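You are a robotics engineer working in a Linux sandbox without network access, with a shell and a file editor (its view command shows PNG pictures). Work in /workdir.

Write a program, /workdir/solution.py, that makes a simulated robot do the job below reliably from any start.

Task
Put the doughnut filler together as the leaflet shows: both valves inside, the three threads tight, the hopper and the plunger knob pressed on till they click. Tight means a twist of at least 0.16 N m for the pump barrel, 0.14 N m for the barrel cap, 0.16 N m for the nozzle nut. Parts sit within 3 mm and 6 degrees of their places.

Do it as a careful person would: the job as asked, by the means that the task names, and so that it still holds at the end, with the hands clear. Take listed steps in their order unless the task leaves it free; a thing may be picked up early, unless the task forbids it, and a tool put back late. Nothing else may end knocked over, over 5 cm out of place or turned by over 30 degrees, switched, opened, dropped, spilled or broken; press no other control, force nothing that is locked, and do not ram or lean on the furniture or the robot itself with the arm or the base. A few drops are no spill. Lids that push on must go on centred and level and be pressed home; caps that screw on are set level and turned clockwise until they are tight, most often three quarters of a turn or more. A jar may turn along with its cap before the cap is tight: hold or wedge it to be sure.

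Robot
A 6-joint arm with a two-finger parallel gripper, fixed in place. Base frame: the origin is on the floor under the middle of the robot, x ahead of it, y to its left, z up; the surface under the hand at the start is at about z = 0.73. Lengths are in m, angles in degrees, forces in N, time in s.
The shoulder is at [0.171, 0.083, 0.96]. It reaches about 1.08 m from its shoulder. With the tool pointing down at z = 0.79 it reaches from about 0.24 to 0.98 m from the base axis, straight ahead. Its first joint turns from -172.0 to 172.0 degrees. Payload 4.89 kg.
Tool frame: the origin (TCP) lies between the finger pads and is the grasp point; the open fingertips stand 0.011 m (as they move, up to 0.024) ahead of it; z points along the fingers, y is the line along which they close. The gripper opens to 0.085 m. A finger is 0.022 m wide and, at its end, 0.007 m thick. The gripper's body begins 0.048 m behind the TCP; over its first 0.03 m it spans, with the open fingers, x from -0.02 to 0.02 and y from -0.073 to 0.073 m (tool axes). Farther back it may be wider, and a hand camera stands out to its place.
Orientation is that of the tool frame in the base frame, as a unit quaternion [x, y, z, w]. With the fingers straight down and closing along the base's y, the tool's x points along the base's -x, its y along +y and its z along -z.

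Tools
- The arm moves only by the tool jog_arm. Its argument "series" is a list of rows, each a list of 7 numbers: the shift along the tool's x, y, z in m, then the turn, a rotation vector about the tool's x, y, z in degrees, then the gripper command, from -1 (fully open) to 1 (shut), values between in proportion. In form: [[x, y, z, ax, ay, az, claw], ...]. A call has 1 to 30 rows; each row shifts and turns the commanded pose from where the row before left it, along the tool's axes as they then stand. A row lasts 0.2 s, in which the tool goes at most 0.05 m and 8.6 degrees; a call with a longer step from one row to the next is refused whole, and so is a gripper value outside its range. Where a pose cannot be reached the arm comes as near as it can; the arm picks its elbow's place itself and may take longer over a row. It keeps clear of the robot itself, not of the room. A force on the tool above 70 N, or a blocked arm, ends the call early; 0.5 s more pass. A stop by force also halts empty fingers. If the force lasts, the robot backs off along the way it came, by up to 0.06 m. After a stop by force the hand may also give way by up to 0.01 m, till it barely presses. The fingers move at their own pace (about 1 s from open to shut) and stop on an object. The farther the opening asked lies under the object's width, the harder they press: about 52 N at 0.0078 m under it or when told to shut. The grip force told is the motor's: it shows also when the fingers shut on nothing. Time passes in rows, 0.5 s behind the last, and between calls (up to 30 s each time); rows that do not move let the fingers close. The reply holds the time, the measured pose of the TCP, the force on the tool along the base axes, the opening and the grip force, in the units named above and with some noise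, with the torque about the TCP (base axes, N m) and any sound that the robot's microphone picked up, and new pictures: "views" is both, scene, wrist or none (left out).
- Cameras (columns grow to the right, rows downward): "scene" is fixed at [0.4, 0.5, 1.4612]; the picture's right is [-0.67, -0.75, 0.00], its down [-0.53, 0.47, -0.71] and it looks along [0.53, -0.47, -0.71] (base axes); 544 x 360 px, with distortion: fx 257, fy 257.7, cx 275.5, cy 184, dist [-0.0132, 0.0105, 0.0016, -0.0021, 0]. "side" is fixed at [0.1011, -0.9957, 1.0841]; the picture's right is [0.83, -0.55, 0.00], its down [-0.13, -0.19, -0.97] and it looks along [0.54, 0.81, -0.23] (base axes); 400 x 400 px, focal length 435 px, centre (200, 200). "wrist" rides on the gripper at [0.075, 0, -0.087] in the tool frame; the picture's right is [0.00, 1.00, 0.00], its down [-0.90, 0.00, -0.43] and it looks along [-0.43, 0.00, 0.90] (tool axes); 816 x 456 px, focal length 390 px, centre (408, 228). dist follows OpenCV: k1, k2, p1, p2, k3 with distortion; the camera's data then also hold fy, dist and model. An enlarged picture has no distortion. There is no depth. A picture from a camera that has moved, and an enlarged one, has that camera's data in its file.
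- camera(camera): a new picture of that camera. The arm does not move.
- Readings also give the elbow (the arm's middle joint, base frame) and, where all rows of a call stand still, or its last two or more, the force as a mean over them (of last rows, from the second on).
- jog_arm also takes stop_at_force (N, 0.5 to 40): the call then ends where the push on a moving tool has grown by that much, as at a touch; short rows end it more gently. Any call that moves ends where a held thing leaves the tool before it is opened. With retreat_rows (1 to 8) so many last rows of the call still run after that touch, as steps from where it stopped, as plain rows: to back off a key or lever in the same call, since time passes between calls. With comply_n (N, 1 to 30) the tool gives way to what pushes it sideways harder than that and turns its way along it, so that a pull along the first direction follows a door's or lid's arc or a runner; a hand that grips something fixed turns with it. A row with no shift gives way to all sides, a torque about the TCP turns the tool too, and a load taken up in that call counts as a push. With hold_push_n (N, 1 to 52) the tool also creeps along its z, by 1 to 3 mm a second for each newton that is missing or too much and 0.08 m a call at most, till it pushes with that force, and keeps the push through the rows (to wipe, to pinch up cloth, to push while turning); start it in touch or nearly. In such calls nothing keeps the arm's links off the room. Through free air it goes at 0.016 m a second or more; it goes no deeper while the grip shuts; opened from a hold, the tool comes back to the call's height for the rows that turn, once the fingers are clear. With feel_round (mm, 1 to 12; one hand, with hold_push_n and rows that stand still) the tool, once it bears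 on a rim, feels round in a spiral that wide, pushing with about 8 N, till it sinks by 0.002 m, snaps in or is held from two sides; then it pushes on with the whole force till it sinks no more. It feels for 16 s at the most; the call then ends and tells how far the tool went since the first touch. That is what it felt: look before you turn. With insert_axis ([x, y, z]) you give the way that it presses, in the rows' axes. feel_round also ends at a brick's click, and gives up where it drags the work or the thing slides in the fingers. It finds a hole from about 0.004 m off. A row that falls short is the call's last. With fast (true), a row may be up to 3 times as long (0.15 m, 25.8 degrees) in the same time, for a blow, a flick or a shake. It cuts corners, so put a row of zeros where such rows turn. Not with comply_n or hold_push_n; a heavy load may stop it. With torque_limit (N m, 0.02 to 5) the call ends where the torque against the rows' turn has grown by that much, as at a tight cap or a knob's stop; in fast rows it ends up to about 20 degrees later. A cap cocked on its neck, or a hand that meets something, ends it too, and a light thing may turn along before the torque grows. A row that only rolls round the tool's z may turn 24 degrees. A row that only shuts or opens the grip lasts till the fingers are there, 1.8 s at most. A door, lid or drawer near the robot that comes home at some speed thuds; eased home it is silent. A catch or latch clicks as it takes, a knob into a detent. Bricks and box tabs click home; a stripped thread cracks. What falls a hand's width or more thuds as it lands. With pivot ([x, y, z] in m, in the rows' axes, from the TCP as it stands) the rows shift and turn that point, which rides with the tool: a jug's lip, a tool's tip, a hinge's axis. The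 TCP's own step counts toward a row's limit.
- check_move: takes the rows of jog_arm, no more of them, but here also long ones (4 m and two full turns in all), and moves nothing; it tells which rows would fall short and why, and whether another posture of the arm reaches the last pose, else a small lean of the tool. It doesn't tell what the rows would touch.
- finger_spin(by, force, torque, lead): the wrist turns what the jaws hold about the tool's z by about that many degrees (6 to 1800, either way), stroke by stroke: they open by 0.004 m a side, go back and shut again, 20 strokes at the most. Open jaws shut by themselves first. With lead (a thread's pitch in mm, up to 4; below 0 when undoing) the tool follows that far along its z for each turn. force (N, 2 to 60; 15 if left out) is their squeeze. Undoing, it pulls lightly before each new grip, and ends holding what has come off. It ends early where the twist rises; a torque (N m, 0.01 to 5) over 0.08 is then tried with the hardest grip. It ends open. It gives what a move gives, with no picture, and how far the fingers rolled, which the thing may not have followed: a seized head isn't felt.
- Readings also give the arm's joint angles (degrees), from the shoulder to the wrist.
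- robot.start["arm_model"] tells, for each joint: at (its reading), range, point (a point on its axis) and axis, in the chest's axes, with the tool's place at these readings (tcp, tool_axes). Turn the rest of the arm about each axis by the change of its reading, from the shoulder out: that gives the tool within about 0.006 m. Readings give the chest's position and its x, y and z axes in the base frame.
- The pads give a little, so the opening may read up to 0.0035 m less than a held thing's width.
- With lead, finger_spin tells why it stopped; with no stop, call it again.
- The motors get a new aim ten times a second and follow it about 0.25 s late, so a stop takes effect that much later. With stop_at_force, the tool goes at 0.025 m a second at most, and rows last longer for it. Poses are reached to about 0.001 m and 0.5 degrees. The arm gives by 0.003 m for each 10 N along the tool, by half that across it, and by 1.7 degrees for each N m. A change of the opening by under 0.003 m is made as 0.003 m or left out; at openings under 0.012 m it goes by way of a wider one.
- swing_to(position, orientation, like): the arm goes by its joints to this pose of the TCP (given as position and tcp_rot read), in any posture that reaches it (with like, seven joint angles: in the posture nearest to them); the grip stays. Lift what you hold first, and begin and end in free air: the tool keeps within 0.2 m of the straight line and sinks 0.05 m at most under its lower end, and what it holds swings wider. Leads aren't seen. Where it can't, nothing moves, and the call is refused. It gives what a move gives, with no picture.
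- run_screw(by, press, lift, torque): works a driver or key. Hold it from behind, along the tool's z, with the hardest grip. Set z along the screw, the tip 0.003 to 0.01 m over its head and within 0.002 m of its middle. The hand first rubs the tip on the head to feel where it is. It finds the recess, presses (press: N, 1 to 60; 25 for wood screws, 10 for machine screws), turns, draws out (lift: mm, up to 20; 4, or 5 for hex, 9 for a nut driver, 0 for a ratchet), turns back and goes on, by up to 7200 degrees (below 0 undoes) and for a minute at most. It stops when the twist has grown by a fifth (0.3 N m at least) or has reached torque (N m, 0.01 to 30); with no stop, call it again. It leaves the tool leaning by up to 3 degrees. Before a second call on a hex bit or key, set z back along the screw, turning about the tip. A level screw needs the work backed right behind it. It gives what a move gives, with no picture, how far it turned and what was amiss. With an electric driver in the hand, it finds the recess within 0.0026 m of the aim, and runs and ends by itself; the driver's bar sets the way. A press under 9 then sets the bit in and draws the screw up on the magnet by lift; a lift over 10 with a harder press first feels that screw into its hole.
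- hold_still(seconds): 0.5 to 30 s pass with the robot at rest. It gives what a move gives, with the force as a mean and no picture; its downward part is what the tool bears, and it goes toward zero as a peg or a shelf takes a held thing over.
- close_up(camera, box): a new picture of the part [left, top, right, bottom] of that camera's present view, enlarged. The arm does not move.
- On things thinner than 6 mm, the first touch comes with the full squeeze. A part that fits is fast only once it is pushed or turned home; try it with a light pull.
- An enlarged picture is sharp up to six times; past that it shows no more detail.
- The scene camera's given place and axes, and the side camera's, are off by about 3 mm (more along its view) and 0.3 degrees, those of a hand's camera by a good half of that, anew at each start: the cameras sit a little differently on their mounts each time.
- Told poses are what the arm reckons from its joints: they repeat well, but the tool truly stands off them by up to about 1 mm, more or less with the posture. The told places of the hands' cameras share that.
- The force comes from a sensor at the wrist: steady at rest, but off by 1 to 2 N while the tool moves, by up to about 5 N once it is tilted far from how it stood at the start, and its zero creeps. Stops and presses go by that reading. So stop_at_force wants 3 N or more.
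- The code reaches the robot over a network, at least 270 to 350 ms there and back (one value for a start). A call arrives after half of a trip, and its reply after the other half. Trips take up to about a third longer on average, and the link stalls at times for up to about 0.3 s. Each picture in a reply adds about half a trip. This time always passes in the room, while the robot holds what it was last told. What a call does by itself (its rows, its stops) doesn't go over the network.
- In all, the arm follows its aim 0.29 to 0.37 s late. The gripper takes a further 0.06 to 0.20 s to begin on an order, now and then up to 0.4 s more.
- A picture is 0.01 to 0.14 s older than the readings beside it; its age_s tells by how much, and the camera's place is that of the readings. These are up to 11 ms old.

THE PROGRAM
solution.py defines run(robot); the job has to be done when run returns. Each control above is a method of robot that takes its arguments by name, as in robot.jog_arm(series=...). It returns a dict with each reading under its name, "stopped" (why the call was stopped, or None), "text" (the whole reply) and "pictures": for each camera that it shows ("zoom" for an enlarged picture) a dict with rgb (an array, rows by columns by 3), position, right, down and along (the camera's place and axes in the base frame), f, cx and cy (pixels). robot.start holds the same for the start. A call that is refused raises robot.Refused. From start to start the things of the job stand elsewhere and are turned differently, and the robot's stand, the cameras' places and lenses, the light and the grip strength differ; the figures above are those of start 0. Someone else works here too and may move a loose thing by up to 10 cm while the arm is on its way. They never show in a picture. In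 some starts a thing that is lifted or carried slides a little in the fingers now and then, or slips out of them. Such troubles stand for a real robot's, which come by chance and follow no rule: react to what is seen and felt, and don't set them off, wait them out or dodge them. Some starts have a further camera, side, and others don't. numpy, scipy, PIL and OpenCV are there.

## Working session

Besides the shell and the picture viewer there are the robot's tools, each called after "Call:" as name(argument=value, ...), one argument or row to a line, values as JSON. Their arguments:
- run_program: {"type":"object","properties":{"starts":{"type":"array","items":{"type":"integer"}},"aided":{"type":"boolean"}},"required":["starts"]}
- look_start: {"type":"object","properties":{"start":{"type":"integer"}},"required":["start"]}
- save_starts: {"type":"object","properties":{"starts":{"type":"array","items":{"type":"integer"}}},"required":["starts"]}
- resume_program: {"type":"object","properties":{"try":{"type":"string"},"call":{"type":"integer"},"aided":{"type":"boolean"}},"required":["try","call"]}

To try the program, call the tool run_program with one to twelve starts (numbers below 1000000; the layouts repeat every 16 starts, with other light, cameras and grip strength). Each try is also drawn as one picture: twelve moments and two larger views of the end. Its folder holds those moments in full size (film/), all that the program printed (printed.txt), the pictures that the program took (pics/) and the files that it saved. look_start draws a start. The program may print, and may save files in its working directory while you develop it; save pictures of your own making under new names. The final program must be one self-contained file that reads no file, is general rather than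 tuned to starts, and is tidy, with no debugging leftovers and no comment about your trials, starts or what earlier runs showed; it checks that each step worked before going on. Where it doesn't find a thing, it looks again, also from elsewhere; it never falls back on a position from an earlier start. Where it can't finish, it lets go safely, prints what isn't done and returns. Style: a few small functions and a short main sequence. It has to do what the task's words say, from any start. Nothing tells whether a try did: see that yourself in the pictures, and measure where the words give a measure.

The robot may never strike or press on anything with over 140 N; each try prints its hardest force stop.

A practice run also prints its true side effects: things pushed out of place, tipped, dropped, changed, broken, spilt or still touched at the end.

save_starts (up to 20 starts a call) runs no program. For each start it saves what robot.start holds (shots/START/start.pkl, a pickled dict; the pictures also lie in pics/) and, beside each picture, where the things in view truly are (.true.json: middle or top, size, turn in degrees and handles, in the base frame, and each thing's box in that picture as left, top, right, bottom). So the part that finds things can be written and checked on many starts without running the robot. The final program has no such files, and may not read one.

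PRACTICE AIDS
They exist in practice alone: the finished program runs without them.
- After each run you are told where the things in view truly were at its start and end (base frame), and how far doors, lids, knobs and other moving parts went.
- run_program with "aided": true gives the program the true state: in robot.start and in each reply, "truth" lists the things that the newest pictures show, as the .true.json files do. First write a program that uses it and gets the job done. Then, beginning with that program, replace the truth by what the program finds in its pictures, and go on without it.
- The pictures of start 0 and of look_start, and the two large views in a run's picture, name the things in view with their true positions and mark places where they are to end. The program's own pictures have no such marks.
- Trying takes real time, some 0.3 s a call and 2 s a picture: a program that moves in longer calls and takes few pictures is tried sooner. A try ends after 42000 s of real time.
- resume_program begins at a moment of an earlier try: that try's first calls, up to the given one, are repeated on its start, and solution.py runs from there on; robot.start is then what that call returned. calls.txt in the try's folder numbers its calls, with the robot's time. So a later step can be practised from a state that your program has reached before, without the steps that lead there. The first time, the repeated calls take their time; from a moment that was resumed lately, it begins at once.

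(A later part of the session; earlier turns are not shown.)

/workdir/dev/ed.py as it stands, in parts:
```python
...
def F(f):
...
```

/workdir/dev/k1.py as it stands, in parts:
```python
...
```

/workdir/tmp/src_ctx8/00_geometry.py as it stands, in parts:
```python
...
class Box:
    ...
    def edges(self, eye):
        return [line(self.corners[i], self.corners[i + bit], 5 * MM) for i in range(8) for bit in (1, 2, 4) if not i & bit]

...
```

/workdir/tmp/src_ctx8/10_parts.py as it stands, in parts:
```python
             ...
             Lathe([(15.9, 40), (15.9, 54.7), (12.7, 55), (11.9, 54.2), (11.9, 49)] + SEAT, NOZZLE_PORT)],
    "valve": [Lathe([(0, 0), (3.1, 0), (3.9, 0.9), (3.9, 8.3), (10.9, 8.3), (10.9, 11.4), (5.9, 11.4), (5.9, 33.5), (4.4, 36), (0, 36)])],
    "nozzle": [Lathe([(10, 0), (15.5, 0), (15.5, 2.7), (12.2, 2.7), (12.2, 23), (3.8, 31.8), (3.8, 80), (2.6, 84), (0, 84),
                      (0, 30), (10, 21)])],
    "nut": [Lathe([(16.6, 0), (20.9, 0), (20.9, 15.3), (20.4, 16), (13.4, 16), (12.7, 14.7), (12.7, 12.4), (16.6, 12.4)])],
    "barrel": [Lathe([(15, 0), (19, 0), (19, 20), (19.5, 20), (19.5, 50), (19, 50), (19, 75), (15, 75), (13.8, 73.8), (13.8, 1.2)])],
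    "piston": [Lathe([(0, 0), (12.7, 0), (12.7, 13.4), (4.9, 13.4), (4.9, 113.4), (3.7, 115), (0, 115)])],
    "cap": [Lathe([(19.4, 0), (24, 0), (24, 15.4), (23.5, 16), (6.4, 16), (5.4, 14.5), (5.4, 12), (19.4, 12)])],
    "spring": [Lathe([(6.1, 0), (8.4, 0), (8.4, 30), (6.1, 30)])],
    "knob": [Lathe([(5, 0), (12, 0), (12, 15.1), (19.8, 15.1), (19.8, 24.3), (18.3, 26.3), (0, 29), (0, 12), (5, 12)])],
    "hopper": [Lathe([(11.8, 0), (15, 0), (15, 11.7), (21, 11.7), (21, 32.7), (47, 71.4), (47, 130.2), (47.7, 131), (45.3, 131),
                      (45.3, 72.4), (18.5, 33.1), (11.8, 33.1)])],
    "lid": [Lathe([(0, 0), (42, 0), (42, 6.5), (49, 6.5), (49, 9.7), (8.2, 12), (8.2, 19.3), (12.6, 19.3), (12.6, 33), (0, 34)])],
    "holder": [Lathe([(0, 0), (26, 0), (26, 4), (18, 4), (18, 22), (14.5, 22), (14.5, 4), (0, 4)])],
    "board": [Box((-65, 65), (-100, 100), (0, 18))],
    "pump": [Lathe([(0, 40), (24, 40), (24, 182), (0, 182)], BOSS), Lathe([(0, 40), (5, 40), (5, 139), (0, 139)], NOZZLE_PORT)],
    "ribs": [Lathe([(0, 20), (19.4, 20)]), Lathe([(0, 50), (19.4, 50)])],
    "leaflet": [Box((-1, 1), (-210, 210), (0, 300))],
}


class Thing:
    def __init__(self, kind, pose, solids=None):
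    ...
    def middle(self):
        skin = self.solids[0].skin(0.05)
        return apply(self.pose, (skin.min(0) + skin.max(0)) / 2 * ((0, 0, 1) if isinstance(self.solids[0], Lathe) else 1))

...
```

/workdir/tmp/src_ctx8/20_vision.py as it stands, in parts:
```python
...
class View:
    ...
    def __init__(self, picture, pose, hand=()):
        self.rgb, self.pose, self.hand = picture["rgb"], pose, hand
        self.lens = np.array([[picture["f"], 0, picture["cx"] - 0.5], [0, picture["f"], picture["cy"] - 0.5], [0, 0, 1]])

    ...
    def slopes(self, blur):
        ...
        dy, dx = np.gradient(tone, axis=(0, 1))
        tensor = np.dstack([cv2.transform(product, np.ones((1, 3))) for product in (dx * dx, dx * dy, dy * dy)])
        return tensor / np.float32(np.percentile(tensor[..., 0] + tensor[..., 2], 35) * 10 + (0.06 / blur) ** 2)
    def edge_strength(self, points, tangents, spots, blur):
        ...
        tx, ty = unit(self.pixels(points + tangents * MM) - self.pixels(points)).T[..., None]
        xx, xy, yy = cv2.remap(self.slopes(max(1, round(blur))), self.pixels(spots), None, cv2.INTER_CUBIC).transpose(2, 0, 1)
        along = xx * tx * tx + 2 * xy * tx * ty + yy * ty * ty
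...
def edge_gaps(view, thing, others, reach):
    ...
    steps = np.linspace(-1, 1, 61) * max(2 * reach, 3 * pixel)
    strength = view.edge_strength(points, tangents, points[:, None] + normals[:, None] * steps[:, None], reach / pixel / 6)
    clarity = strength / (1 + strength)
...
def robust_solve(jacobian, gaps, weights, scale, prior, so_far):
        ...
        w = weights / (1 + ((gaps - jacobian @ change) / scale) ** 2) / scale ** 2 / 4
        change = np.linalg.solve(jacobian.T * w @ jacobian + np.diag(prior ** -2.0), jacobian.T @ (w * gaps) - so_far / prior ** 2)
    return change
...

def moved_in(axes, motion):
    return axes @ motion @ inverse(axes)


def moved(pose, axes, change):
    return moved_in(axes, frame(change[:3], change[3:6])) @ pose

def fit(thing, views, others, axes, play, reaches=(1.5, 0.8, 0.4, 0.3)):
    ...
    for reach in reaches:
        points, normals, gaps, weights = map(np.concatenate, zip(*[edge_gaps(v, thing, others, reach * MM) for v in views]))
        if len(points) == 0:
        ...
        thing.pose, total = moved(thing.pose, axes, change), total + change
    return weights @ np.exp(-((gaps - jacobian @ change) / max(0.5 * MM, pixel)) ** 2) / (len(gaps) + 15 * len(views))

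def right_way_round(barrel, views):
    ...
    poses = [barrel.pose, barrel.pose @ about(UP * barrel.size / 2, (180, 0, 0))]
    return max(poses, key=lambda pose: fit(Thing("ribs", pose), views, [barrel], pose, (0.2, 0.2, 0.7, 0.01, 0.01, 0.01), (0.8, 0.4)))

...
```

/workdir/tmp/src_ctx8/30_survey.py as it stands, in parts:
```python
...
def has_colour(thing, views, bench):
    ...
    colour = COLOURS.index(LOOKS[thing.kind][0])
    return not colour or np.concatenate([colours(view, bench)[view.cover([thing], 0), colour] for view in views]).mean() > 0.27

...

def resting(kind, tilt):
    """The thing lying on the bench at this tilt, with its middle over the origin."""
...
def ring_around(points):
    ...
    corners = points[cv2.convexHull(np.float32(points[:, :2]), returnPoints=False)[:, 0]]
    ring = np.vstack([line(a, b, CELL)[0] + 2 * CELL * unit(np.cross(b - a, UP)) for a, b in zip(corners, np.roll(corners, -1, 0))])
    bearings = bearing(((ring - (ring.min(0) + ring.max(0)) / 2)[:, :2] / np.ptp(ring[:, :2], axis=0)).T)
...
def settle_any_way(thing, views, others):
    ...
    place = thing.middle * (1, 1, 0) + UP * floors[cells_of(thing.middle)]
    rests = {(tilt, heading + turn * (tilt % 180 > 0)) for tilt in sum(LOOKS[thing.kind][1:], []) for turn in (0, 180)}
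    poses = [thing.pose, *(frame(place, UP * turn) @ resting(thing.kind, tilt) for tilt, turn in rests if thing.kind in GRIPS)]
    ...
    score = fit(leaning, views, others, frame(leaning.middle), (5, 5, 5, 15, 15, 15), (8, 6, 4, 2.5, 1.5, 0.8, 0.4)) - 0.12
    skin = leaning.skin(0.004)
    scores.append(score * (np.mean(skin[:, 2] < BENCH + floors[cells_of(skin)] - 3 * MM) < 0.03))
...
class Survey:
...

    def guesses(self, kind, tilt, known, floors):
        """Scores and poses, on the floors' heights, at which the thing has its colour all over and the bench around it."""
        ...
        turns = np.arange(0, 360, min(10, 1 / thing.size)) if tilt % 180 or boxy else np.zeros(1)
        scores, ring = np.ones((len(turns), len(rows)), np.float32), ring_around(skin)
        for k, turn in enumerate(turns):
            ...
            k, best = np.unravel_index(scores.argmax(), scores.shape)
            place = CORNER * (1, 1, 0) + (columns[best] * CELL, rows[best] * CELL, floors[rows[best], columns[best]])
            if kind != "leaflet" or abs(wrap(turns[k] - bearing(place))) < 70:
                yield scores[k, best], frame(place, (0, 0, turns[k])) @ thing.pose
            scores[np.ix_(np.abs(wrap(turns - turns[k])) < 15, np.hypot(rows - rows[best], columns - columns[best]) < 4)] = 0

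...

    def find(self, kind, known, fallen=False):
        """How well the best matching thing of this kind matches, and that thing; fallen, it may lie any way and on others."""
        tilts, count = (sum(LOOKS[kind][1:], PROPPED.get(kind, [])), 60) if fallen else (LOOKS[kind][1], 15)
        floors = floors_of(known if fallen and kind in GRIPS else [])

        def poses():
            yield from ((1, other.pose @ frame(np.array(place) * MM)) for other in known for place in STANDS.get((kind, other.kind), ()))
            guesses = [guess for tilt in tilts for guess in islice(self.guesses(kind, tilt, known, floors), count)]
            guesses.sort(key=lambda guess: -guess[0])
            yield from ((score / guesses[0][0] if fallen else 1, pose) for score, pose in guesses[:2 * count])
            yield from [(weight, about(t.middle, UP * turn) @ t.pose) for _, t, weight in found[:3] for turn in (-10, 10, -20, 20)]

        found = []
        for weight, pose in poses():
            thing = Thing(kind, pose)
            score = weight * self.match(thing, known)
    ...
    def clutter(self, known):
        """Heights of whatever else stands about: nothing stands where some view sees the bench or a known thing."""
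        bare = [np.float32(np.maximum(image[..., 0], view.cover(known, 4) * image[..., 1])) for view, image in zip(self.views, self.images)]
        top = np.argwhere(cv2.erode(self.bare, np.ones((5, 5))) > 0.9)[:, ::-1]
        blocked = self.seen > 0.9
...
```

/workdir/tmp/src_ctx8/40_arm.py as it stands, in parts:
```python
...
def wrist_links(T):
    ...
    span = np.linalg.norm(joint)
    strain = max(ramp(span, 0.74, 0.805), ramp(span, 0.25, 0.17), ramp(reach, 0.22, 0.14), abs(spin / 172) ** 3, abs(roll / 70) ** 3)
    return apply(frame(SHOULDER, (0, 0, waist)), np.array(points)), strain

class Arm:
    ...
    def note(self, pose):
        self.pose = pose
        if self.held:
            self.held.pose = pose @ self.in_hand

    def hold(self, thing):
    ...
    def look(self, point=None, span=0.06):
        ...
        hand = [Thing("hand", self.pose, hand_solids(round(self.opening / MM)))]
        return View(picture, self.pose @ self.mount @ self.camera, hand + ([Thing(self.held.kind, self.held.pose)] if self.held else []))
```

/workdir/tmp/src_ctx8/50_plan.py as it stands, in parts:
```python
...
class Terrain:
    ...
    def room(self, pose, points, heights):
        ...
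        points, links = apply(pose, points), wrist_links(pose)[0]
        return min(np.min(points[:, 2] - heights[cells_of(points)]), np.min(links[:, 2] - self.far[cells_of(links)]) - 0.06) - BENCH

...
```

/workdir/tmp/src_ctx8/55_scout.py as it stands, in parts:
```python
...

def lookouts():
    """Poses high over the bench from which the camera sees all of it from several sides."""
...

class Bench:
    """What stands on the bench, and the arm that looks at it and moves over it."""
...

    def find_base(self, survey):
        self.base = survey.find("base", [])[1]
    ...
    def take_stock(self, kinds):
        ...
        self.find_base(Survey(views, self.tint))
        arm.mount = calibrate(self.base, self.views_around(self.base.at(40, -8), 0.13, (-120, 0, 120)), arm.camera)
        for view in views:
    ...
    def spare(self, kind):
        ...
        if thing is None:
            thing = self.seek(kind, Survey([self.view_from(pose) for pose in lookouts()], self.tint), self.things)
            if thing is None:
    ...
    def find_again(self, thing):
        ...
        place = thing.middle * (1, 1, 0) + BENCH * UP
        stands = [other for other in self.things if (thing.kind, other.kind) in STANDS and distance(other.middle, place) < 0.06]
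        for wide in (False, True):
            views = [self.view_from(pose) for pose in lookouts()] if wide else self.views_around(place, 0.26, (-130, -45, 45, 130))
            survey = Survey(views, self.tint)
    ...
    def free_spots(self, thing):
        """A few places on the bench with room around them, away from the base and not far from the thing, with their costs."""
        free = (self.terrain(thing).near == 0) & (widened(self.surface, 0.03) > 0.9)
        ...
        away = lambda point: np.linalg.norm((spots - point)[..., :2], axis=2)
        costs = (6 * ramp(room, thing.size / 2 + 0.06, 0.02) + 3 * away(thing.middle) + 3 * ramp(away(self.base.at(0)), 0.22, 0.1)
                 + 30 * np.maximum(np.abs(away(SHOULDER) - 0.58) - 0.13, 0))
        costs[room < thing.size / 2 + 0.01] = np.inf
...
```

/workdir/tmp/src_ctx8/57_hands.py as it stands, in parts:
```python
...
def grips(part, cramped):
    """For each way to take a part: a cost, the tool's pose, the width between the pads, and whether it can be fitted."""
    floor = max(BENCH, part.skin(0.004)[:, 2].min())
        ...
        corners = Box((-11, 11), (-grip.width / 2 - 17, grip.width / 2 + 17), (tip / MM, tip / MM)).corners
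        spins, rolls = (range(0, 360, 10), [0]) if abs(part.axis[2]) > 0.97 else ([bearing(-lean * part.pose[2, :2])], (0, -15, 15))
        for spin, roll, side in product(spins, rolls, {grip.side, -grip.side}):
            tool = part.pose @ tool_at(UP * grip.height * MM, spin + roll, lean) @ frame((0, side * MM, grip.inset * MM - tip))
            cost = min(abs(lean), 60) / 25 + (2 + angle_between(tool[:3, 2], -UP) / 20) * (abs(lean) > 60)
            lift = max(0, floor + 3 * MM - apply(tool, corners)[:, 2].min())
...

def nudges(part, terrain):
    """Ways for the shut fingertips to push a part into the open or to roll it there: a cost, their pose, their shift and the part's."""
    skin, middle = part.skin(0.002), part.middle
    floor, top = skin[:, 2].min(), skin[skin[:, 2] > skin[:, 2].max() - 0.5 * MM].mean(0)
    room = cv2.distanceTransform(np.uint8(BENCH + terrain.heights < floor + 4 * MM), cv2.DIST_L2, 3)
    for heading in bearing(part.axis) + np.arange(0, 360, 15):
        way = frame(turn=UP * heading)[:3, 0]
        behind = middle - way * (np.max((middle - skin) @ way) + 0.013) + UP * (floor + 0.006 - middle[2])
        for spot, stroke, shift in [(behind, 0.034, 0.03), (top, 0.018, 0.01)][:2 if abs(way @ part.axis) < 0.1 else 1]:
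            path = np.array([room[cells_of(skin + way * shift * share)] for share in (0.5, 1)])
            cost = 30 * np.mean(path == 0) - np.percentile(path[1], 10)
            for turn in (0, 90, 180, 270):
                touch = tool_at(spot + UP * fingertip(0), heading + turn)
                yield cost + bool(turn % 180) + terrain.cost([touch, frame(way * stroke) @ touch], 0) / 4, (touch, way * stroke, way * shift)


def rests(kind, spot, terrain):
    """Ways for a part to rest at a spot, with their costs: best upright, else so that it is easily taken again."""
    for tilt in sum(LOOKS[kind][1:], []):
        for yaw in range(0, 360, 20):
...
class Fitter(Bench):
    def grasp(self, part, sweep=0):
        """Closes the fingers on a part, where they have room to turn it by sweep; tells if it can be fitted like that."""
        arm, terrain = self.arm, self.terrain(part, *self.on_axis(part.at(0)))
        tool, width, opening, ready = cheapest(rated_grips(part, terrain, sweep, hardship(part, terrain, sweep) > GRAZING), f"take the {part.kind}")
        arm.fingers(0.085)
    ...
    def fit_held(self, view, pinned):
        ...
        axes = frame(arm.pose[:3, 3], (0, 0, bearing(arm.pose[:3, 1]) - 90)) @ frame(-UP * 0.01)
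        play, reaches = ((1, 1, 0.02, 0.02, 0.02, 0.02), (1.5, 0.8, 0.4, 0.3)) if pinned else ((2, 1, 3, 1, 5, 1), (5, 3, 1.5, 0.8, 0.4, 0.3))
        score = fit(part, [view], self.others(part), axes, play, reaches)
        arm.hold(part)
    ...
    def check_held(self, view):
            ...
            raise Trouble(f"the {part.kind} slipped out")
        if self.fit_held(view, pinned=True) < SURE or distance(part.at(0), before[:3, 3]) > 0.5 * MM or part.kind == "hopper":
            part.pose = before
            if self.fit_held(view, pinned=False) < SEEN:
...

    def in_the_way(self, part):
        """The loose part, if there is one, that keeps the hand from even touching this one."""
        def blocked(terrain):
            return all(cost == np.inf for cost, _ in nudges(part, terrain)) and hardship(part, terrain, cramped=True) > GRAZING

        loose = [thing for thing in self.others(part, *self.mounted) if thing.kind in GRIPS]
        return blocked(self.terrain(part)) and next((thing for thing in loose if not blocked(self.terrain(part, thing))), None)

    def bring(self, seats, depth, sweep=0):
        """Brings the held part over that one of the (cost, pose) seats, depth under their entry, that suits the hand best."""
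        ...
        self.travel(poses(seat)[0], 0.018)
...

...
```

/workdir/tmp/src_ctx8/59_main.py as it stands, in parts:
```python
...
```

```bash
cd /workdir; cat > tmp/tidy8.py <<'EOF'
exec(open('/workdir/dev/ed.py').read())
sub('00','''        return [line(self.corners[i], self.corners[i + bit], 5 * MM) for i in range(8) for bit in (1, 2, 4) if not i & bit]''',
'''        pairs = [(i, i + bit) for i in range(8) for bit in (1, 2, 4) if not i & bit]
        return [line(self.corners[i], self.corners[j], 5 * MM) for i, j in pairs]''')
between('10','    "valve": [Lathe','    "ribs"','''    "valve": [Lathe([(0, 0), (3.1, 0), (3.9, 0.9), (3.9, 8.3), (10.9, 8.3), (10.9, 11.4), (5.9, 11.4), (5.9, 33.5),
                     (4.4, 36), (0, 36)])],
    "nozzle": [Lathe([(10, 0), (15.5, 0), (15.5, 2.7), (12.2, 2.7), (12.2, 23), (3.8, 31.8), (3.8, 80), (2.6, 84),
                      (0, 84), (0, 30), (10, 21)])],
    "nut": [Lathe([(16.6, 0), (20.9, 0), (20.9, 15.3), (20.4, 16), (13.4, 16), (12.7, 14.7), (12.7, 12.4),
                   (16.6, 12.4)])],
    "barrel": [Lathe([(15, 0), (19, 0), (19, 20), (19.5, 20), (19.5, 50), (19, 50), (19, 75), (15, 75), (13.8, 73.8),
                      (13.8, 1.2)])],
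    "piston": [Lathe([(0, 0), (12.7, 0), (12.7, 13.4), (4.9, 13.4), (4.9, 113.4), (3.7, 115), (0, 115)])],
    "cap": [Lathe([(19.4, 0), (24, 0), (24, 15.4), (23.5, 16), (6.4, 16), (5.4, 14.5), (5.4, 12), (19.4, 12)])],
    "spring": [Lathe([(6.1, 0), (8.4, 0), (8.4, 30), (6.1, 30)])],
    "knob": [Lathe([(5, 0), (12, 0), (12, 15.1), (19.8, 15.1), (19.8, 24.3), (18.3, 26.3), (0, 29), (0, 12), (5, 12)])],
    "hopper": [Lathe([(11.8, 0), (15, 0), (15, 11.7), (21, 11.7), (21, 32.7), (47, 71.4), (47, 130.2), (47.7, 131),
                      (45.3, 131), (45.3, 72.4), (18.5, 33.1), (11.8, 33.1)])],
    "lid": [Lathe([(0, 0), (42, 0), (42, 6.5), (49, 6.5), (49, 9.7), (8.2, 12), (8.2, 19.3), (12.6, 19.3), (12.6, 33),
                   (0, 34)])],
    "holder": [Lathe([(0, 0), (26, 0), (26, 4), (18, 4), (18, 22), (14.5, 22), (14.5, 4), (0, 4)])],
    "board": [Box((-65, 65), (-100, 100), (0, 18))],
    "pump": [Lathe([(0, 40), (24, 40), (24, 182), (0, 182)], BOSS),
             Lathe([(0, 40), (5, 40), (5, 139), (0, 139)], NOZZLE_PORT)],
''')
sub('10','''        return apply(self.pose, (skin.min(0) + skin.max(0)) / 2 * ((0, 0, 1) if isinstance(self.solids[0], Lathe) else 1))''',
'''        middle = (skin.min(0) + skin.max(0)) / 2
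        return apply(self.pose, middle * UP if isinstance(self.solids[0], Lathe) else middle)''')
sub('20','''        self.lens = np.array([[picture["f"], 0, picture["cx"] - 0.5], [0, picture["f"], picture["cy"] - 0.5], [0, 0, 1]])''',
'''        f, cx, cy = picture["f"], picture["cx"] - 0.5, picture["cy"] - 0.5
        self.lens = np.array([[f, 0, cx], [0, f, cy], [0, 0, 1]])''')
sub('20','''        tensor = np.dstack([cv2.transform(product, np.ones((1, 3))) for product in (dx * dx, dx * dy, dy * dy)])''',
'''        tensor = np.dstack([cv2.transform(term, np.ones((1, 3))) for term in (dx * dx, dx * dy, dy * dy)])''')
sub('20','''        xx, xy, yy = cv2.remap(self.slopes(max(1, round(blur))), self.pixels(spots), None, cv2.INTER_CUBIC).transpose(2, 0, 1)''',
'''        slopes = cv2.remap(self.slopes(max(1, round(blur))), self.pixels(spots), None, cv2.INTER_CUBIC)
        xx, xy, yy = slopes.transpose(2, 0, 1)''')
sub('20','''    strength = view.edge_strength(points, tangents, points[:, None] + normals[:, None] * steps[:, None], reach / pixel / 6)''',
'''    spots = points[:, None] + normals[:, None] * steps[:, None]
    strength = view.edge_strength(points, tangents, spots, reach / pixel / 6)''')
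sub('20','''        change = np.linalg.solve(jacobian.T * w @ jacobian + np.diag(prior ** -2.0), jacobian.T @ (w * gaps) - so_far / prior ** 2)''',
'''        stiffness = jacobian.T * w @ jacobian + np.diag(prior ** -2.0)
        change = np.linalg.solve(stiffness, jacobian.T @ (w * gaps) - so_far / prior ** 2)''')
sub('20','''        points, normals, gaps, weights = map(np.concatenate, zip(*[edge_gaps(v, thing, others, reach * MM) for v in views]))''',
'''        edges = [edge_gaps(view, thing, others, reach * MM) for view in views]
        points, normals, gaps, weights = map(np.concatenate, zip(*edges))''')
sub('20','''    return weights @ np.exp(-((gaps - jacobian @ change) / max(0.5 * MM, pixel)) ** 2) / (len(gaps) + 15 * len(views))''',
'''    misses = (gaps - jacobian @ change) / max(0.5 * MM, pixel)
    return weights @ np.exp(-misses ** 2) / (len(gaps) + 15 * len(views))''')
sub('20','''    return max(poses, key=lambda pose: fit(Thing("ribs", pose), views, [barrel], pose, (0.2, 0.2, 0.7, 0.01, 0.01, 0.01), (0.8, 0.4)))''',
'''    play = (0.2, 0.2, 0.7, 0.01, 0.01, 0.01)
    return max(poses, key=lambda pose: fit(Thing("ribs", pose), views, [barrel], pose, play, (0.8, 0.4)))''')
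sub('20','''def moved_in(axes, motion):
    return axes @ motion @ inverse(axes)


def moved(pose, axes, change):
    return moved_in(axes, frame(change[:3], change[3:6])) @ pose''','''def moved(pose, axes, change):
    return axes @ frame(change[:3], change[3:6]) @ inverse(axes) @ pose''')
sub('30','''    return not colour or np.concatenate([colours(view, bench)[view.cover([thing], 0), colour] for view in views]).mean() > 0.27''',
'''    shares = (colours(view, bench)[view.cover([thing], 0), colour] for view in views)
    return not colour or np.concatenate(list(shares)).mean() > 0.27''')
sub('30','''    ring = np.vstack([line(a, b, CELL)[0] + 2 * CELL * unit(np.cross(b - a, UP)) for a, b in zip(corners, np.roll(corners, -1, 0))])''',
'''    sides = zip(corners, np.roll(corners, -1, 0))
    ring = np.vstack([line(a, b, CELL)[0] + 2 * CELL * unit(np.cross(b - a, UP)) for a, b in sides])''')
between('30','    rests = {(tilt','    skin = leaning.skin','''    tilts = rest_tilts(thing.kind) if thing.kind in GRIPS else []
    ways = {(tilt, heading + turn * (tilt % 180 > 0)) for tilt in tilts for turn in (0, 180)}
    poses = [thing.pose, *(frame(place, UP * turn) @ resting(thing.kind, tilt) for tilt, turn in ways)]
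    guesses = [Thing(thing.kind, pose) for pose in poses]
    scores = [settle(guess, views, others, (4, 2.5, 1.5, 0.8, 0.4)) for guess in guesses]
    leaning, play = Thing(thing.kind, guesses[np.argmax(scores)].pose), (5, 5, 5, 15, 15, 15)
    score = fit(leaning, views, others, frame(leaning.middle), play, (8, 6, 4, 2.5, 1.5, 0.8, 0.4)) - 0.12
''')
sub('30','''def resting(kind, tilt):''','''def rest_tilts(kind):
    return LOOKS[kind][1] + LOOKS[kind][2]


def resting(kind, tilt):''')
between('30','    def guesses(self','        scores, ring =','''    def evidence(self, colour, known):
        """For each cell, what speaks for its lying inside a thing of this colour, and beside it, with weights (imaginary)."""
        alike = widened(height_map([o for o in known if LOOKS[o.kind][0] == colour or o.kind == "leaflet"]), CELL) > 0
        taken = widened(height_map(known), CELL) > 0
        inside = (self.volume[COLOURS.index(colour)] + 1j) * np.float32(np.where(alike, 0.1, 1))
        inside[(np.arange(len(inside))[:, None, None] + 0.7) * LAYER < height_map(known)] = 1j - 1
        outside = np.where(taken, np.complex64(0.07 + 0.1j), np.minimum(2 * self.volume[-1], 1) + 1j)
        return np.ascontiguousarray(inside), np.ascontiguousarray(outside)

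    def guesses(self, kind, tilt, known, floors):
        """Scores and poses, on the floors, at which the thing has its colour all over and the bench around it."""
        thing, colour = Thing(kind, resting(kind, tilt)), LOOKS[kind][0]
        skin, boxy = np.random.default_rng(0).permutation(thing.skin(0.003)), isinstance(thing.solids[0], Box)
        skin[:, 2] = np.minimum(skin[:, 2], BENCH + (LAYER if boxy else 0.1))
        inside, outside = self.evidence(colour, known)
        stride = 1 if thing.size < 0.1 else 2
        likely = self.volume[COLOURS.index(colour), :4].max(0) > 0.15
        likely &= widened(self.bare, 0.02 + thing.size / 4) > 0.9
        rows, columns = stride * np.array(np.nonzero((likely | (floors > 0))[::stride, ::stride]))
        layers = np.int32(floors[rows, columns] / LAYER + 0.5)
        cells = np.int32(np.ravel_multi_index((layers, rows, columns), inside.shape))
        turns = np.arange(0, 360, min(10, 1 / thing.size)) if tilt % 180 or boxy else np.zeros(1)
''')
sub('30','''        """For each cell, what speaks for its lying inside a thing of this colour, and beside it, with weights (imaginary)."""''',
'''        """How far each cell seems to lie inside, and beside, a thing of this colour; imaginary parts are weights."""''')
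sub('30','''            place = CORNER * (1, 1, 0) + (columns[best] * CELL, rows[best] * CELL, floors[rows[best], columns[best]])
''','''            row, column = rows[best], columns[best]
            place = CORNER * (1, 1, 0) + (column * CELL, row * CELL, floors[row, column])
''')
sub('30','np.hypot(rows - rows[best], columns - columns[best])','np.hypot(rows - row, columns - column)')
between('30','    def find(self, kind','        found = []','''    def find(self, kind, known, fallen=False):
        """The best match for a thing of this kind, and that thing; fallen, it may lie any way and on others."""
        tilts, count = (PROPPED.get(kind, []) + rest_tilts(kind), 60) if fallen else (LOOKS[kind][1], 15)
        floors = floors_of(known if fallen and kind in GRIPS else [])

        def poses():
            for other in known:
                yield from ((1, other.pose @ frame(np.array(p) * MM)) for p in STANDS.get((kind, other.kind), ()))
            guesses = [guess for tilt in tilts for guess in islice(self.guesses(kind, tilt, known, floors), count)]
            guesses.sort(key=lambda guess: -guess[0])
            yield from ((score / guesses[0][0] if fallen else 1, pose) for score, pose in guesses[:2 * count])
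            for (_, best, weight), turn in product(found[:3], (-10, 10, -20, 20)):
                yield weight, about(best.middle, UP * turn) @ best.pose

''')
sub('30','''        bare = [np.float32(np.maximum(image[..., 0], view.cover(known, 4) * image[..., 1])) for view, image in zip(self.views, self.images)]''',
'''        bare = [np.float32(np.maximum(image[..., 0], view.cover(known, 4) * image[..., 1]))
                for view, image in zip(self.views, self.images)]''')
sub('40','''    strain = max(ramp(span, 0.74, 0.805), ramp(span, 0.25, 0.17), ramp(reach, 0.22, 0.14), abs(spin / 172) ** 3, abs(roll / 70) ** 3)''',
'''    strain = max(ramp(span, 0.74, 0.805), ramp(span, 0.25, 0.17), ramp(reach, 0.22, 0.14),
                 abs(spin / 172) ** 3, abs(roll / 70) ** 3)''')
sub('40','''        return View(picture, self.pose @ self.mount @ self.camera, hand + ([Thing(self.held.kind, self.held.pose)] if self.held else []))''',
'''        if self.held:
            hand.append(Thing(self.held.kind, self.held.pose))
        return View(picture, self.pose @ self.mount @ self.camera, hand)''')
sub('50','''        return min(np.min(points[:, 2] - heights[cells_of(points)]), np.min(links[:, 2] - self.far[cells_of(links)]) - 0.06) - BENCH''',
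'''        gaps = np.r_[points[:, 2] - heights[cells_of(points)], links[:, 2] - self.far[cells_of(links)] - 0.06]
        return gaps.min() - BENCH''')
between('55','def lookouts','class Bench','''def lookouts(offset=0):
    """Poses high over the bench from which the camera sees all of it from several sides."""
    arcs = (0.42, 0, range(-56, 57, 28)), (0.6, -90, range(62, -39, -20)), (0.79, 90, range(-52, 39, 15))
    for radius, turn, bearings in arcs:
        for b in np.array(bearings) + offset:
            yield tool_at(apply(frame((SHOULDER[0], 0, 1.1), UP * b), np.array([radius, 0, 0])), b + turn)


''')
between('55','    def find_base','        arm.mount = calibrate','''    def overview(self, offset=0):
        return [self.view_from(pose) for pose in lookouts(offset)]

    def find_base(self):
        """Looks over the bench, from other places too if need be, until it sees the base; gives those views."""
        for offset in (0, 8, -8):
            views = self.overview(offset)
            self.tint = bench_tint(views)
            survey = Survey(views, self.tint)
            score, self.base = survey.find("base", [])
            if score > SEEN:
                self.things, self.clutter = [self.base], survey.clutter([self.base])
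                return views
        raise Trouble("the base is not to be found")

    def take_stock(self, kinds):
        """Surveys the bench, sets the camera right on the base and finds a thing of each kind."""
        arm, views = self.arm, self.find_base()
''')
sub('55','''Survey([self.view_from(pose) for pose in lookouts()], self.tint), self.things)''','''Survey(self.overview(8), self.tint), self.things)''')
sub('55','''        stands = [other for other in self.things if (thing.kind, other.kind) in STANDS and distance(other.middle, place) < 0.06]''',
'''        stands = [o for o in self.things if (thing.kind, o.kind) in STANDS and distance(o.middle, place) < 0.06]''')
sub('55','''[self.view_from(pose) for pose in lookouts()] if wide''','''self.overview() if wide''')
sub('55','''A few places on the bench with room around them, away from the base and not far from the thing, with their costs.''',
'''Costs and places of a few spots with room around them, away from the base and not far from the thing.''')
sub('55','''        costs = (6 * ramp(room, thing.size / 2 + 0.06, 0.02) + 3 * away(thing.middle) + 3 * ramp(away(self.base.at(0)), 0.22, 0.1)
                 + 30 * np.maximum(np.abs(away(SHOULDER) - 0.58) - 0.13, 0))''','''        costs = (6 * ramp(room, thing.size / 2 + 0.06, 0.02) + 3 * ramp(away(self.base.at(0)), 0.22, 0.1)
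                 + 3 * away(thing.middle) + 30 * np.maximum(np.abs(away(SHOULDER) - 0.58) - 0.13, 0))''')
sub('57','''For each way to take a part: a cost, the tool's pose, the width between the pads, and whether it can be fitted.''',
'''For each way to take a part: a cost, the tool's pose, the part's width, and whether it can be fitted.''')
between('57','        spins, rolls =','            cost = min(abs(lean)','''        standing = abs(part.axis[2]) > 0.97
        spins, rolls = (range(0, 360, 10), [0]) if standing else ([bearing(-lean * part.pose[2, :2])], (0, -15, 15))
        for spin, roll, side in product(spins, rolls, {grip.side, -grip.side}):
            offset = frame((0, side * MM, grip.inset * MM - tip))
            tool = part.pose @ tool_at(UP * grip.height * MM, spin + roll, lean) @ offset
''')
between('57','def nudges','def rests','''def nudges(part, terrain):
    """Ways to push or roll a part into the open with shut fingertips: a cost, their pose, their shift and its."""
    skin, middle = part.skin(0.002), part.middle
    floor, top = skin[:, 2].min(), skin[skin[:, 2] > skin[:, 2].max() - 0.5 * MM].mean(0)
    room = cv2.distanceTransform(np.uint8(BENCH + terrain.heights < floor + 4 * MM), cv2.DIST_L2, 3)
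    for heading in bearing(part.axis) + np.arange(0, 360, 15):
        way = frame(turn=UP * heading)[:3, 0]
        behind = middle - way * (np.max((middle - skin) @ way) + 0.013) + UP * (floor + 0.006 - middle[2])
        rolls = abs(way @ part.axis) < 0.1 and abs(part.axis[2]) < 0.5
        for spot, stroke, shift in [(behind, 0.034, 0.03)] + [(top, 0.018, 0.01)] * int(rolls):
            path = np.array([room[cells_of(skin + way * shift * share)] for share in (0.5, 1)])
            for turn in (0, 90, 180, 270):
                touch = tool_at(spot + UP * fingertip(0), heading + turn)
                cost = terrain.cost([touch, frame(way * stroke) @ touch], 0) / 4 + bool(turn % 180)
                yield cost + 30 * np.mean(path == 0) - np.percentile(path[1], 10), (touch, way * stroke, way * shift)


''')
sub('57','sum(LOOKS[kind][1:], [])','rest_tilts(kind)')
sub('57','''Closes the fingers on a part, where they have room to turn it by sweep; tells if it can be fitted like that.''',
'''Closes the fingers on a part, with room to turn it by sweep; tells whether it can be fitted like that.''')
sub('57','''        tool, width, opening, ready = cheapest(rated_grips(part, terrain, sweep, hardship(part, terrain, sweep) > GRAZING), f"take the {part.kind}")''',
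'''        cramped = hardship(part, terrain, sweep) > GRAZING
        tool, width, opening, ready = cheapest(rated_grips(part, terrain, sweep, cramped), f"take the {part.kind}")''')
sub('57','''        play, reaches = ((1, 1, 0.02, 0.02, 0.02, 0.02), (1.5, 0.8, 0.4, 0.3)) if pinned else ((2, 1, 3, 1, 5, 1), (5, 3, 1.5, 0.8, 0.4, 0.3))
''','''        play = (1, 1, 0.02, 0.02, 0.02, 0.02) if pinned else (2, 1, 3, 1, 5, 1)
        reaches = (1.5, 0.8, 0.4, 0.3) if pinned else (5, 3, 1.5, 0.8, 0.4, 0.3)
''')
sub('57','''        if self.fit_held(view, pinned=True) < SURE or distance(part.at(0), before[:3, 3]) > 0.5 * MM or part.kind == "hopper":
''','''        slid = self.fit_held(view, pinned=True) < SURE or distance(part.at(0), before[:3, 3]) > 0.5 * MM
        if slid or part.kind == "hopper":
''')
between('57','    def in_the_way','        view = arm.look((part.middle + seat','''    def in_the_way(self, part):
        """The loose part, if there is one, that keeps the hand from even touching this one."""
        def blocked(*without):
            terrain = self.terrain(part, *without)
            out_of_reach = all(cost == np.inf for cost, _ in nudges(part, terrain))
            return out_of_reach and hardship(part, terrain, cramped=True) > GRAZING

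        loose = [thing for thing in self.others(part, *self.mounted) if thing.kind in GRIPS]
        return blocked() and next((thing for thing in loose if not blocked(thing)), None)

    def bring(self, seats, depth, sweep=0):
        """Brings the held part over the seat that suits the hand best, of (cost, pose) pairs that are depth deep."""
        arm, part, terrain = self.arm, self.arm.held, self.terrain(*self.on_axis(seats[0][1][:3, 3]))

        def poses(seat):
            tool = arm.holding(seat)
            return [raised(tool, depth + 0.02), *swept(raised(tool, 0.004), seat[:3, 3], sweep)]

        rated = ((cost + terrain.cost(poses(seat), arm.opening + 0.014), seat) for cost, seat in seats)
        seat = cheapest(rated, f"set the {part.kind} down")
        self.travel(poses(seat)[0], 0.018)
''')
sub('57','''        seats = [(cost + far, pose) for far, spot in self.free_spots(part) for cost, pose in rests(part.kind, spot, self.terrain())]''',
'''        seats = [(cost + far, pose) for far, spot in self.free_spots(part)
                 for cost, pose in rests(part.kind, spot, self.terrain())]''')
sub('57','''            seat, view = self.bring([(0, frame(place(step.seat), UP * yaw)) for yaw in range(0, 360, 10)], depth, step.sweep)''',
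'''            seats = [(0, frame(place(step.seat), UP * yaw)) for yaw in range(0, 360, 10)]
            seat, view = self.bring(seats, depth, step.sweep)''')
sub('57','''        scores = [fit(g, views, self.others(part), frame(g.middle), (1, 1, 3, 1.5, 1.5, 0.02), (2, 1.2, 0.8, 0.4, 0.3)) for g in guesses]''',
'''        play, reaches = (1, 1, 3, 1.5, 1.5, 0.02), (2, 1.2, 0.8, 0.4, 0.3)
        scores = [fit(guess, views, self.others(part), frame(guess.middle), play, reaches) for guess in guesses]''')
between('59','    except (Trouble, robot.Refused) as trouble:',None,'''    except (Trouble, robot.Refused) as trouble:
        print(f"Stopped: {trouble}. Not done:", ", ".join(step.kind for step in STEPS[len(fitter.mounted):]))
        with suppress(robot.Refused):
            fitter.let_go()
''')
EOF
python3 tmp/tidy8.py && awk 'length>120{print FILENAME":"FNR": "$0}' src/*.py; ./mk.sh dev/hook.py dev/dbg.py dev/k1.py; cat dev/t_survey.py | head -40; cat dev/t_plan.py | head -40
```

```text
exec(open('/workdir/dev/off.py').read())
def load(f):
    o,T=pickle.load(open(f,'rb'))
    return [View(p,camera_pose(p),[Thing('hand',H,hand_solids(85))]) for H,p in o],T
FALLEN=bool(os.environ.get("FALLEN"))
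if __name__=='__main__':
  for n in sys.argv[1:]:
    views,T=load(glob.glob(f'runs/0[01][75]_start{n}/survey.pkl')[0]); t0=time.time()
    S=Survey(views,bench_tint(views)); known=[]; s=f'{n} '
    for kind in list(LOOKS)+['valve']:
        sc,t=S.find(kind,known,FALLEN)
        if not t: s+=f'|{kind} NONE'; continue
        known.append(t); m=middle_of(t)
        tr=[x for x in T if x['name']==NAMES.get(kind,kind) and x['centre'][1]<0.7] or ([x for x in T if x['name']=='piston'] if kind=='holder' else [])
        e=min([np.linalg.norm((m-x['centre'])[:2]+(0.02*unit(t.axis[:2]) if kind=='leaflet' else 0)) for x in tr])*1e3 if tr else -1
        if kind=='valve' and tr: T.remove(min(tr,key=lambda x:np.linalg.norm(m-x['centre'])))
        s+=f'|{kind[:4]} '+(f'!{e:.0f}mm ' if e>7 else '')+f'{sc*100:.0f}'
    print(s,f'{time.time()-t0:.0f}s',flush=True)
    H=S.clutter(known); K=height_map(known); cv2.imwrite(f'tmp/h{n}.png',np.uint8(np.clip(np.dstack([H*800+60*(H>0),S.bare*60,K*800+60*(K>0)]),0,255)))
exec(open('/workdir/dev/off.py').read())
class FakeArm(Arm):
    def __init__(s): s.held=None; s.opening=0.085; s.pose=tool_at((0.4,0,1.1),0)
def layout(s):
    seen={}
    for f in sorted(glob.glob(f'shots/{s}/pics/*.true.json')):
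        T=json.load(open(f)); T=T if isinstance(T,list) else T.get('things',T)
        for x in T:
            if x['name'] in KINDS and x['name'] not in('leaflet','draining board'): seen[(x['name'],tuple(x['centre']))]=x
    things=[from_truth(x) for x in seen.values()]
    for f in glob.glob('tmp/known*.pkl'):
        if int(f[9:11])%16==s:
            K=pickle.load(open(f,'rb')); things+=[Thing(k,p) for k,p in K if k in('leaflet','board')]; break
    return things
if __name__=='__main__':
  for s in map(int,sys.argv[1:]):
    f=Fitter.__new__(Fitter); f.arm=FakeArm(); f.things=layout(s); f.mounted=[]; f.clutter=np.zeros(CELLS,np.float32)
    f.surface=np.zeros(CELLS,np.float32); f.surface[60:400,80:240]=1
    f.base=[t for t in f.things if t.kind=='base'][0]; out=[]
    todo=[None]*int(f.hemmed_in(f.spare('hopper')))+STEPS
    for step in todo:
        part=f.spare(step.kind if step else 'hopper'); txt=part.kind[:4]; t0=time.time()
        try:
            for _ in range(4):
                c,tool,width,ready=cheapest(((k,(k,*o)) for k,o in rated_grips(part,f.terrain(part))),'take'); ready=ready and step
                f.arm.pose=tool; f.arm.hold(part); f.arm.opening=width; lean=angle_between(-part.axis,tool[:3,2])
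                seats=[(0,frame(f.base.at(step.seat,step.x),UP*y)) for y in range(0,360,10)] if ready else [(cost + far, pose) for far, spot in f.free_spots(part) for cost, pose in rests(part.kind, spot, f.terrain())]
                depth=(step.entry-step.seat)*MM if ready else 0.004; sweep=step.sweep if ready else 0
                terrain=f.terrain(*f.on_axis(seats[0][1][:3,3])); arm=f.arm
                poses = lambda seat: [raised(arm.holding(seat), depth + 0.02), *swept(raised(arm.holding(seat), 0.004), seat[:3, 3], sweep)]
                c2,seat=cheapest(((k:=cost + terrain.cost(poses(seat), arm.opening + 0.014), (k,seat)) for cost, seat in seats),'set')
                d=distance(part.at(0),seat[:3,3]); part.pose=seat; arm.held=None
                if lean>1 or c>1 or c2>1: txt+=f' L{lean:.0f}/{c:.1f}>T{angle_between(UP,part.axis):.0f}/{c2:.1f}'+(f'({d:.2f})' if not ready else '')
                if ready or not step: break
            else: txt+=' ***LOOP'
        except Trouble as e: txt+=' ***'+str(e)[-4:]; f.arm.held=None
        if step: f.mounted.append(part)
        if time.time()-t0>8: txt+=f' {time.time()-t0:.0f}s'
        if len(txt)>4: out.append(txt)
    print(s,' | '.join(out),flush=True)
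```

```bash
cd /workdir; diff -rq src tmp/src_ctx8; awk 'length>120{print FILENAME":"FNR": "$0}' src/*.py; wc -l src/*.py | tail -1; grep -n "def overview\|def rest_tilts\|def evidence" src/*.py; cat dev/off.py | head -20
```

```text
Files src/00_geometry.py and tmp/src_ctx8/00_geometry.py differ
Files src/10_parts.py and tmp/src_ctx8/10_parts.py differ
Files src/20_vision.py and tmp/src_ctx8/20_vision.py differ
Files src/30_survey.py and tmp/src_ctx8/30_survey.py differ
Files src/40_arm.py and tmp/src_ctx8/40_arm.py differ
Files src/50_plan.py and tmp/src_ctx8/50_plan.py differ
Files src/55_scout.py and tmp/src_ctx8/55_scout.py differ
Files src/57_hands.py and tmp/src_ctx8/57_hands.py differ
Files src/59_main.py and tmp/src_ctx8/59_main.py differ
 1451 total
src/30_survey.py:91:def rest_tilts(kind):
src/30_survey.py:152:    def evidence(self, colour, known):
src/55_scout.py:59:    def overview(self, offset=0):
import sys,glob,json,os
exec(''.join(open(f).read() for f in sorted(glob.glob('/workdir/src/[0-5]*.py')))+open('/workdir/dev/hook.py').read())
CAMERA = frame((0.075, 0, -0.0874), (-20.0, -20.0, 88.38))
def pic_view(f,gap=85):
    p=json.load(open(f[:-4]+'.json')); p['rgb']=cv2.imread(f)[...,::-1].copy(); C=camera_pose(p)
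    return View(p,C,[Thing('hand',C@inverse(CAMERA),hand_solids(gap))])
def draw(view,things,scale=1,crop=None):
    im=cv2.resize(view.rgb[...,::-1],None,fx=scale,fy=scale,interpolation=cv2.INTER_CUBIC)
    for t in things:
        P,_=visible_edges(view,t,[o for o in things if o is not t])
        for u in (view.pixels(P)+0.5)*scale-0.5: cv2.circle(im,(int(u[0]*16),int(u[1]*16)),12,(255,0,255),-1,cv2.LINE_AA,4)
    if crop is not None:
        c=np.int32(view.pixels(crop[0])*scale); h=crop[1]
        im=cv2.copyMakeBorder(im,h,h,h,h,0)[max(c[1],0):c[1]+2*h,max(c[0],0):c[0]+2*h]
    return im
sys.path.insert(0,'/workdir/dev'); from montage import montage
def timed_pics(run):
    ts=[float(l.split()[1]) for l in open(f'runs/{run}/calls.txt') if l.split()[-1] in('camera','close_up')]
    fs=sorted([f for f in glob.glob(f'runs/{run}/pics/*.png') if not os.path.basename(f).startswith('000_')],key=lambda f:int(os.path.basename(f).split('_')[0]))
    assert len(ts)==len(fs),(len(ts),len(fs)); return list(zip(ts,fs))
```

```bash
cd /workdir; (python3 dev/t_survey.py 48 52 55 63 > tmp/a.txt 2>&1 &  python3 dev/t_plan.py 0 3 6 9 12 15 > tmp/b.txt 2>&1; wait); cat tmp/a.txt tmp/b.txt
python3 - <<'EOF'
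exec(open('/workdir/dev/off.py').read())
for off in (0,8,-8):
    print(off,[round(float(wrist_links(p)[1]),2) for p in lookouts(off)],[round(posture(p)[0]) for p in lookouts(off)])
EOF
./mk.sh dev/hook.py dev/dbg.py dev/k1.py
```

```text
48 |base 51|leaf 69|boar 52|hopp 54|lid 62|barr 40|hold 43|cap 43|knob 53|nut 40|pist 41|nozz 46|spri 43|valv 35|valv 34 28s
52 |base 43|leaf 52|boar 44|hopp 30|lid 34|barr 39|hold 39|cap 44|knob 46|nut 47|pist 36|nozz 35|spri 35|valv 43|valv 38 46s
55 |base 51|leaf !13mm 46|boar 51|hopp 50|lid 46|barr 46|hold 46|cap 62|knob 54|nut 66|pist 41|nozz 47|spri 64|valv 41|valv 37 29s
63 |base 51|leaf 59|boar 57|hopp 49|lid 35|barr 34|hold 53|cap 53|knob 57|nut 63|pist 48|nozz 41|spri 37|valv 44|valv 33 37s
Traceback (most recent call last):
  File "/workdir/dev/t_plan.py", line 25, in <module>
    c,tool,width,ready=cheapest(((k,(k,*o)) for k,o in rated_grips(part,f.terrain(part))),'take'); ready=ready and step
    ^^^^^^^^^^^^^^^^^^
ValueError: too many values to unpack (expected 4)
0 [0.0, 0.0, 0.0, 0.0, 0.0, 0.09, 0.09, 0.09, 0.09, 0.09, 0.09, 0.6, 0.6, 0.6, 0.6, 0.6, 0.6, 0.6] [-75, -47, -19, 9, 37, 49, 29, 9, -11, -31, -51, -62, -47, -32, -17, -2, 13, 28]
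8 [0.0, 0.0, 0.0, 0.0, 0.0, 0.09, 0.09, 0.09, 0.09, 0.09, 0.09, 0.6, 0.6, 0.6, 0.6, 0.6, 0.6, 0.6] [-67, -39, -11, 17, 45, 57, 37, 17, -3, -23, -43, -54, -39, -24, -9, 6, 21, 36]
-8 [0.0, 0.0, 0.0, 0.0, 0.0, 0.09, 0.09, 0.09, 0.09, 0.09, 0.09, 0.6, 0.6, 0.6, 0.6, 0.6, 0.6, 0.6] [-83, -55, -27, 1, 29, 41, 21, 1, -19, -39, -59, -70, -55, -40, -25, -10, 5, 20]
```

```bash
cd /workdir; sed -i 's/c,tool,width,ready=cheapest/c,tool,width,_o,ready=cheapest/' dev/t_plan.py; (python3 dev/t_plan.py 0 3 6 > tmp/a.txt 2>&1 &  python3 dev/t_plan.py 9 12 15 > tmp/b.txt 2>&1; wait); cat tmp/a.txt tmp/b.txt; ./mk.sh dev/hook.py dev/dbg.py dev/k1.py; df -h /workdir | tail -1; du -sh runs
```

```text
0 nut L30/1.8>T0/0.1 | barr L40/2.3>T0/0.1(0.03) | cap L0/0.0>T0/1.7 | hopp L20/1.9>T0/0.0
3 nut L30/1.2>T0/0.1 | barr L55/2.2>T0/0.0(0.04) | cap L10/0.9>T0/0.2 | hopp L20/0.8>T0/0.0
6 nut L30/1.2>T0/0.5 | barr L90/4.4>T90/21.3(0.03) L40/1.6>T0/0.1(0.04) | pist L10/0.4>T0/0.0 | hopp L35/3.0>T0/0.0
9 nut L30/1.2>T0/0.1 | barr L40/2.2>T0/0.0(0.04) | hopp L45/2.5>T0/0.0
12 nut L30/1.2>T0/0.1 | barr L55/2.4>T0/1.3(0.38) | hopp L20/1.4>T0/0.0
15 nozz L10/0.4>T0/0.0 | nut L30/1.2>T0/0.1 | barr L55/2.4>T0/1.0(0.37) | spri L20/1.5>T0/0.0 | hopp L75/4.7>T68/16.8(0.38) L20/0.9>T0/0.0 19s
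/dev/vda        252G  8.3G   73G  11% /
6.9G	runs
```

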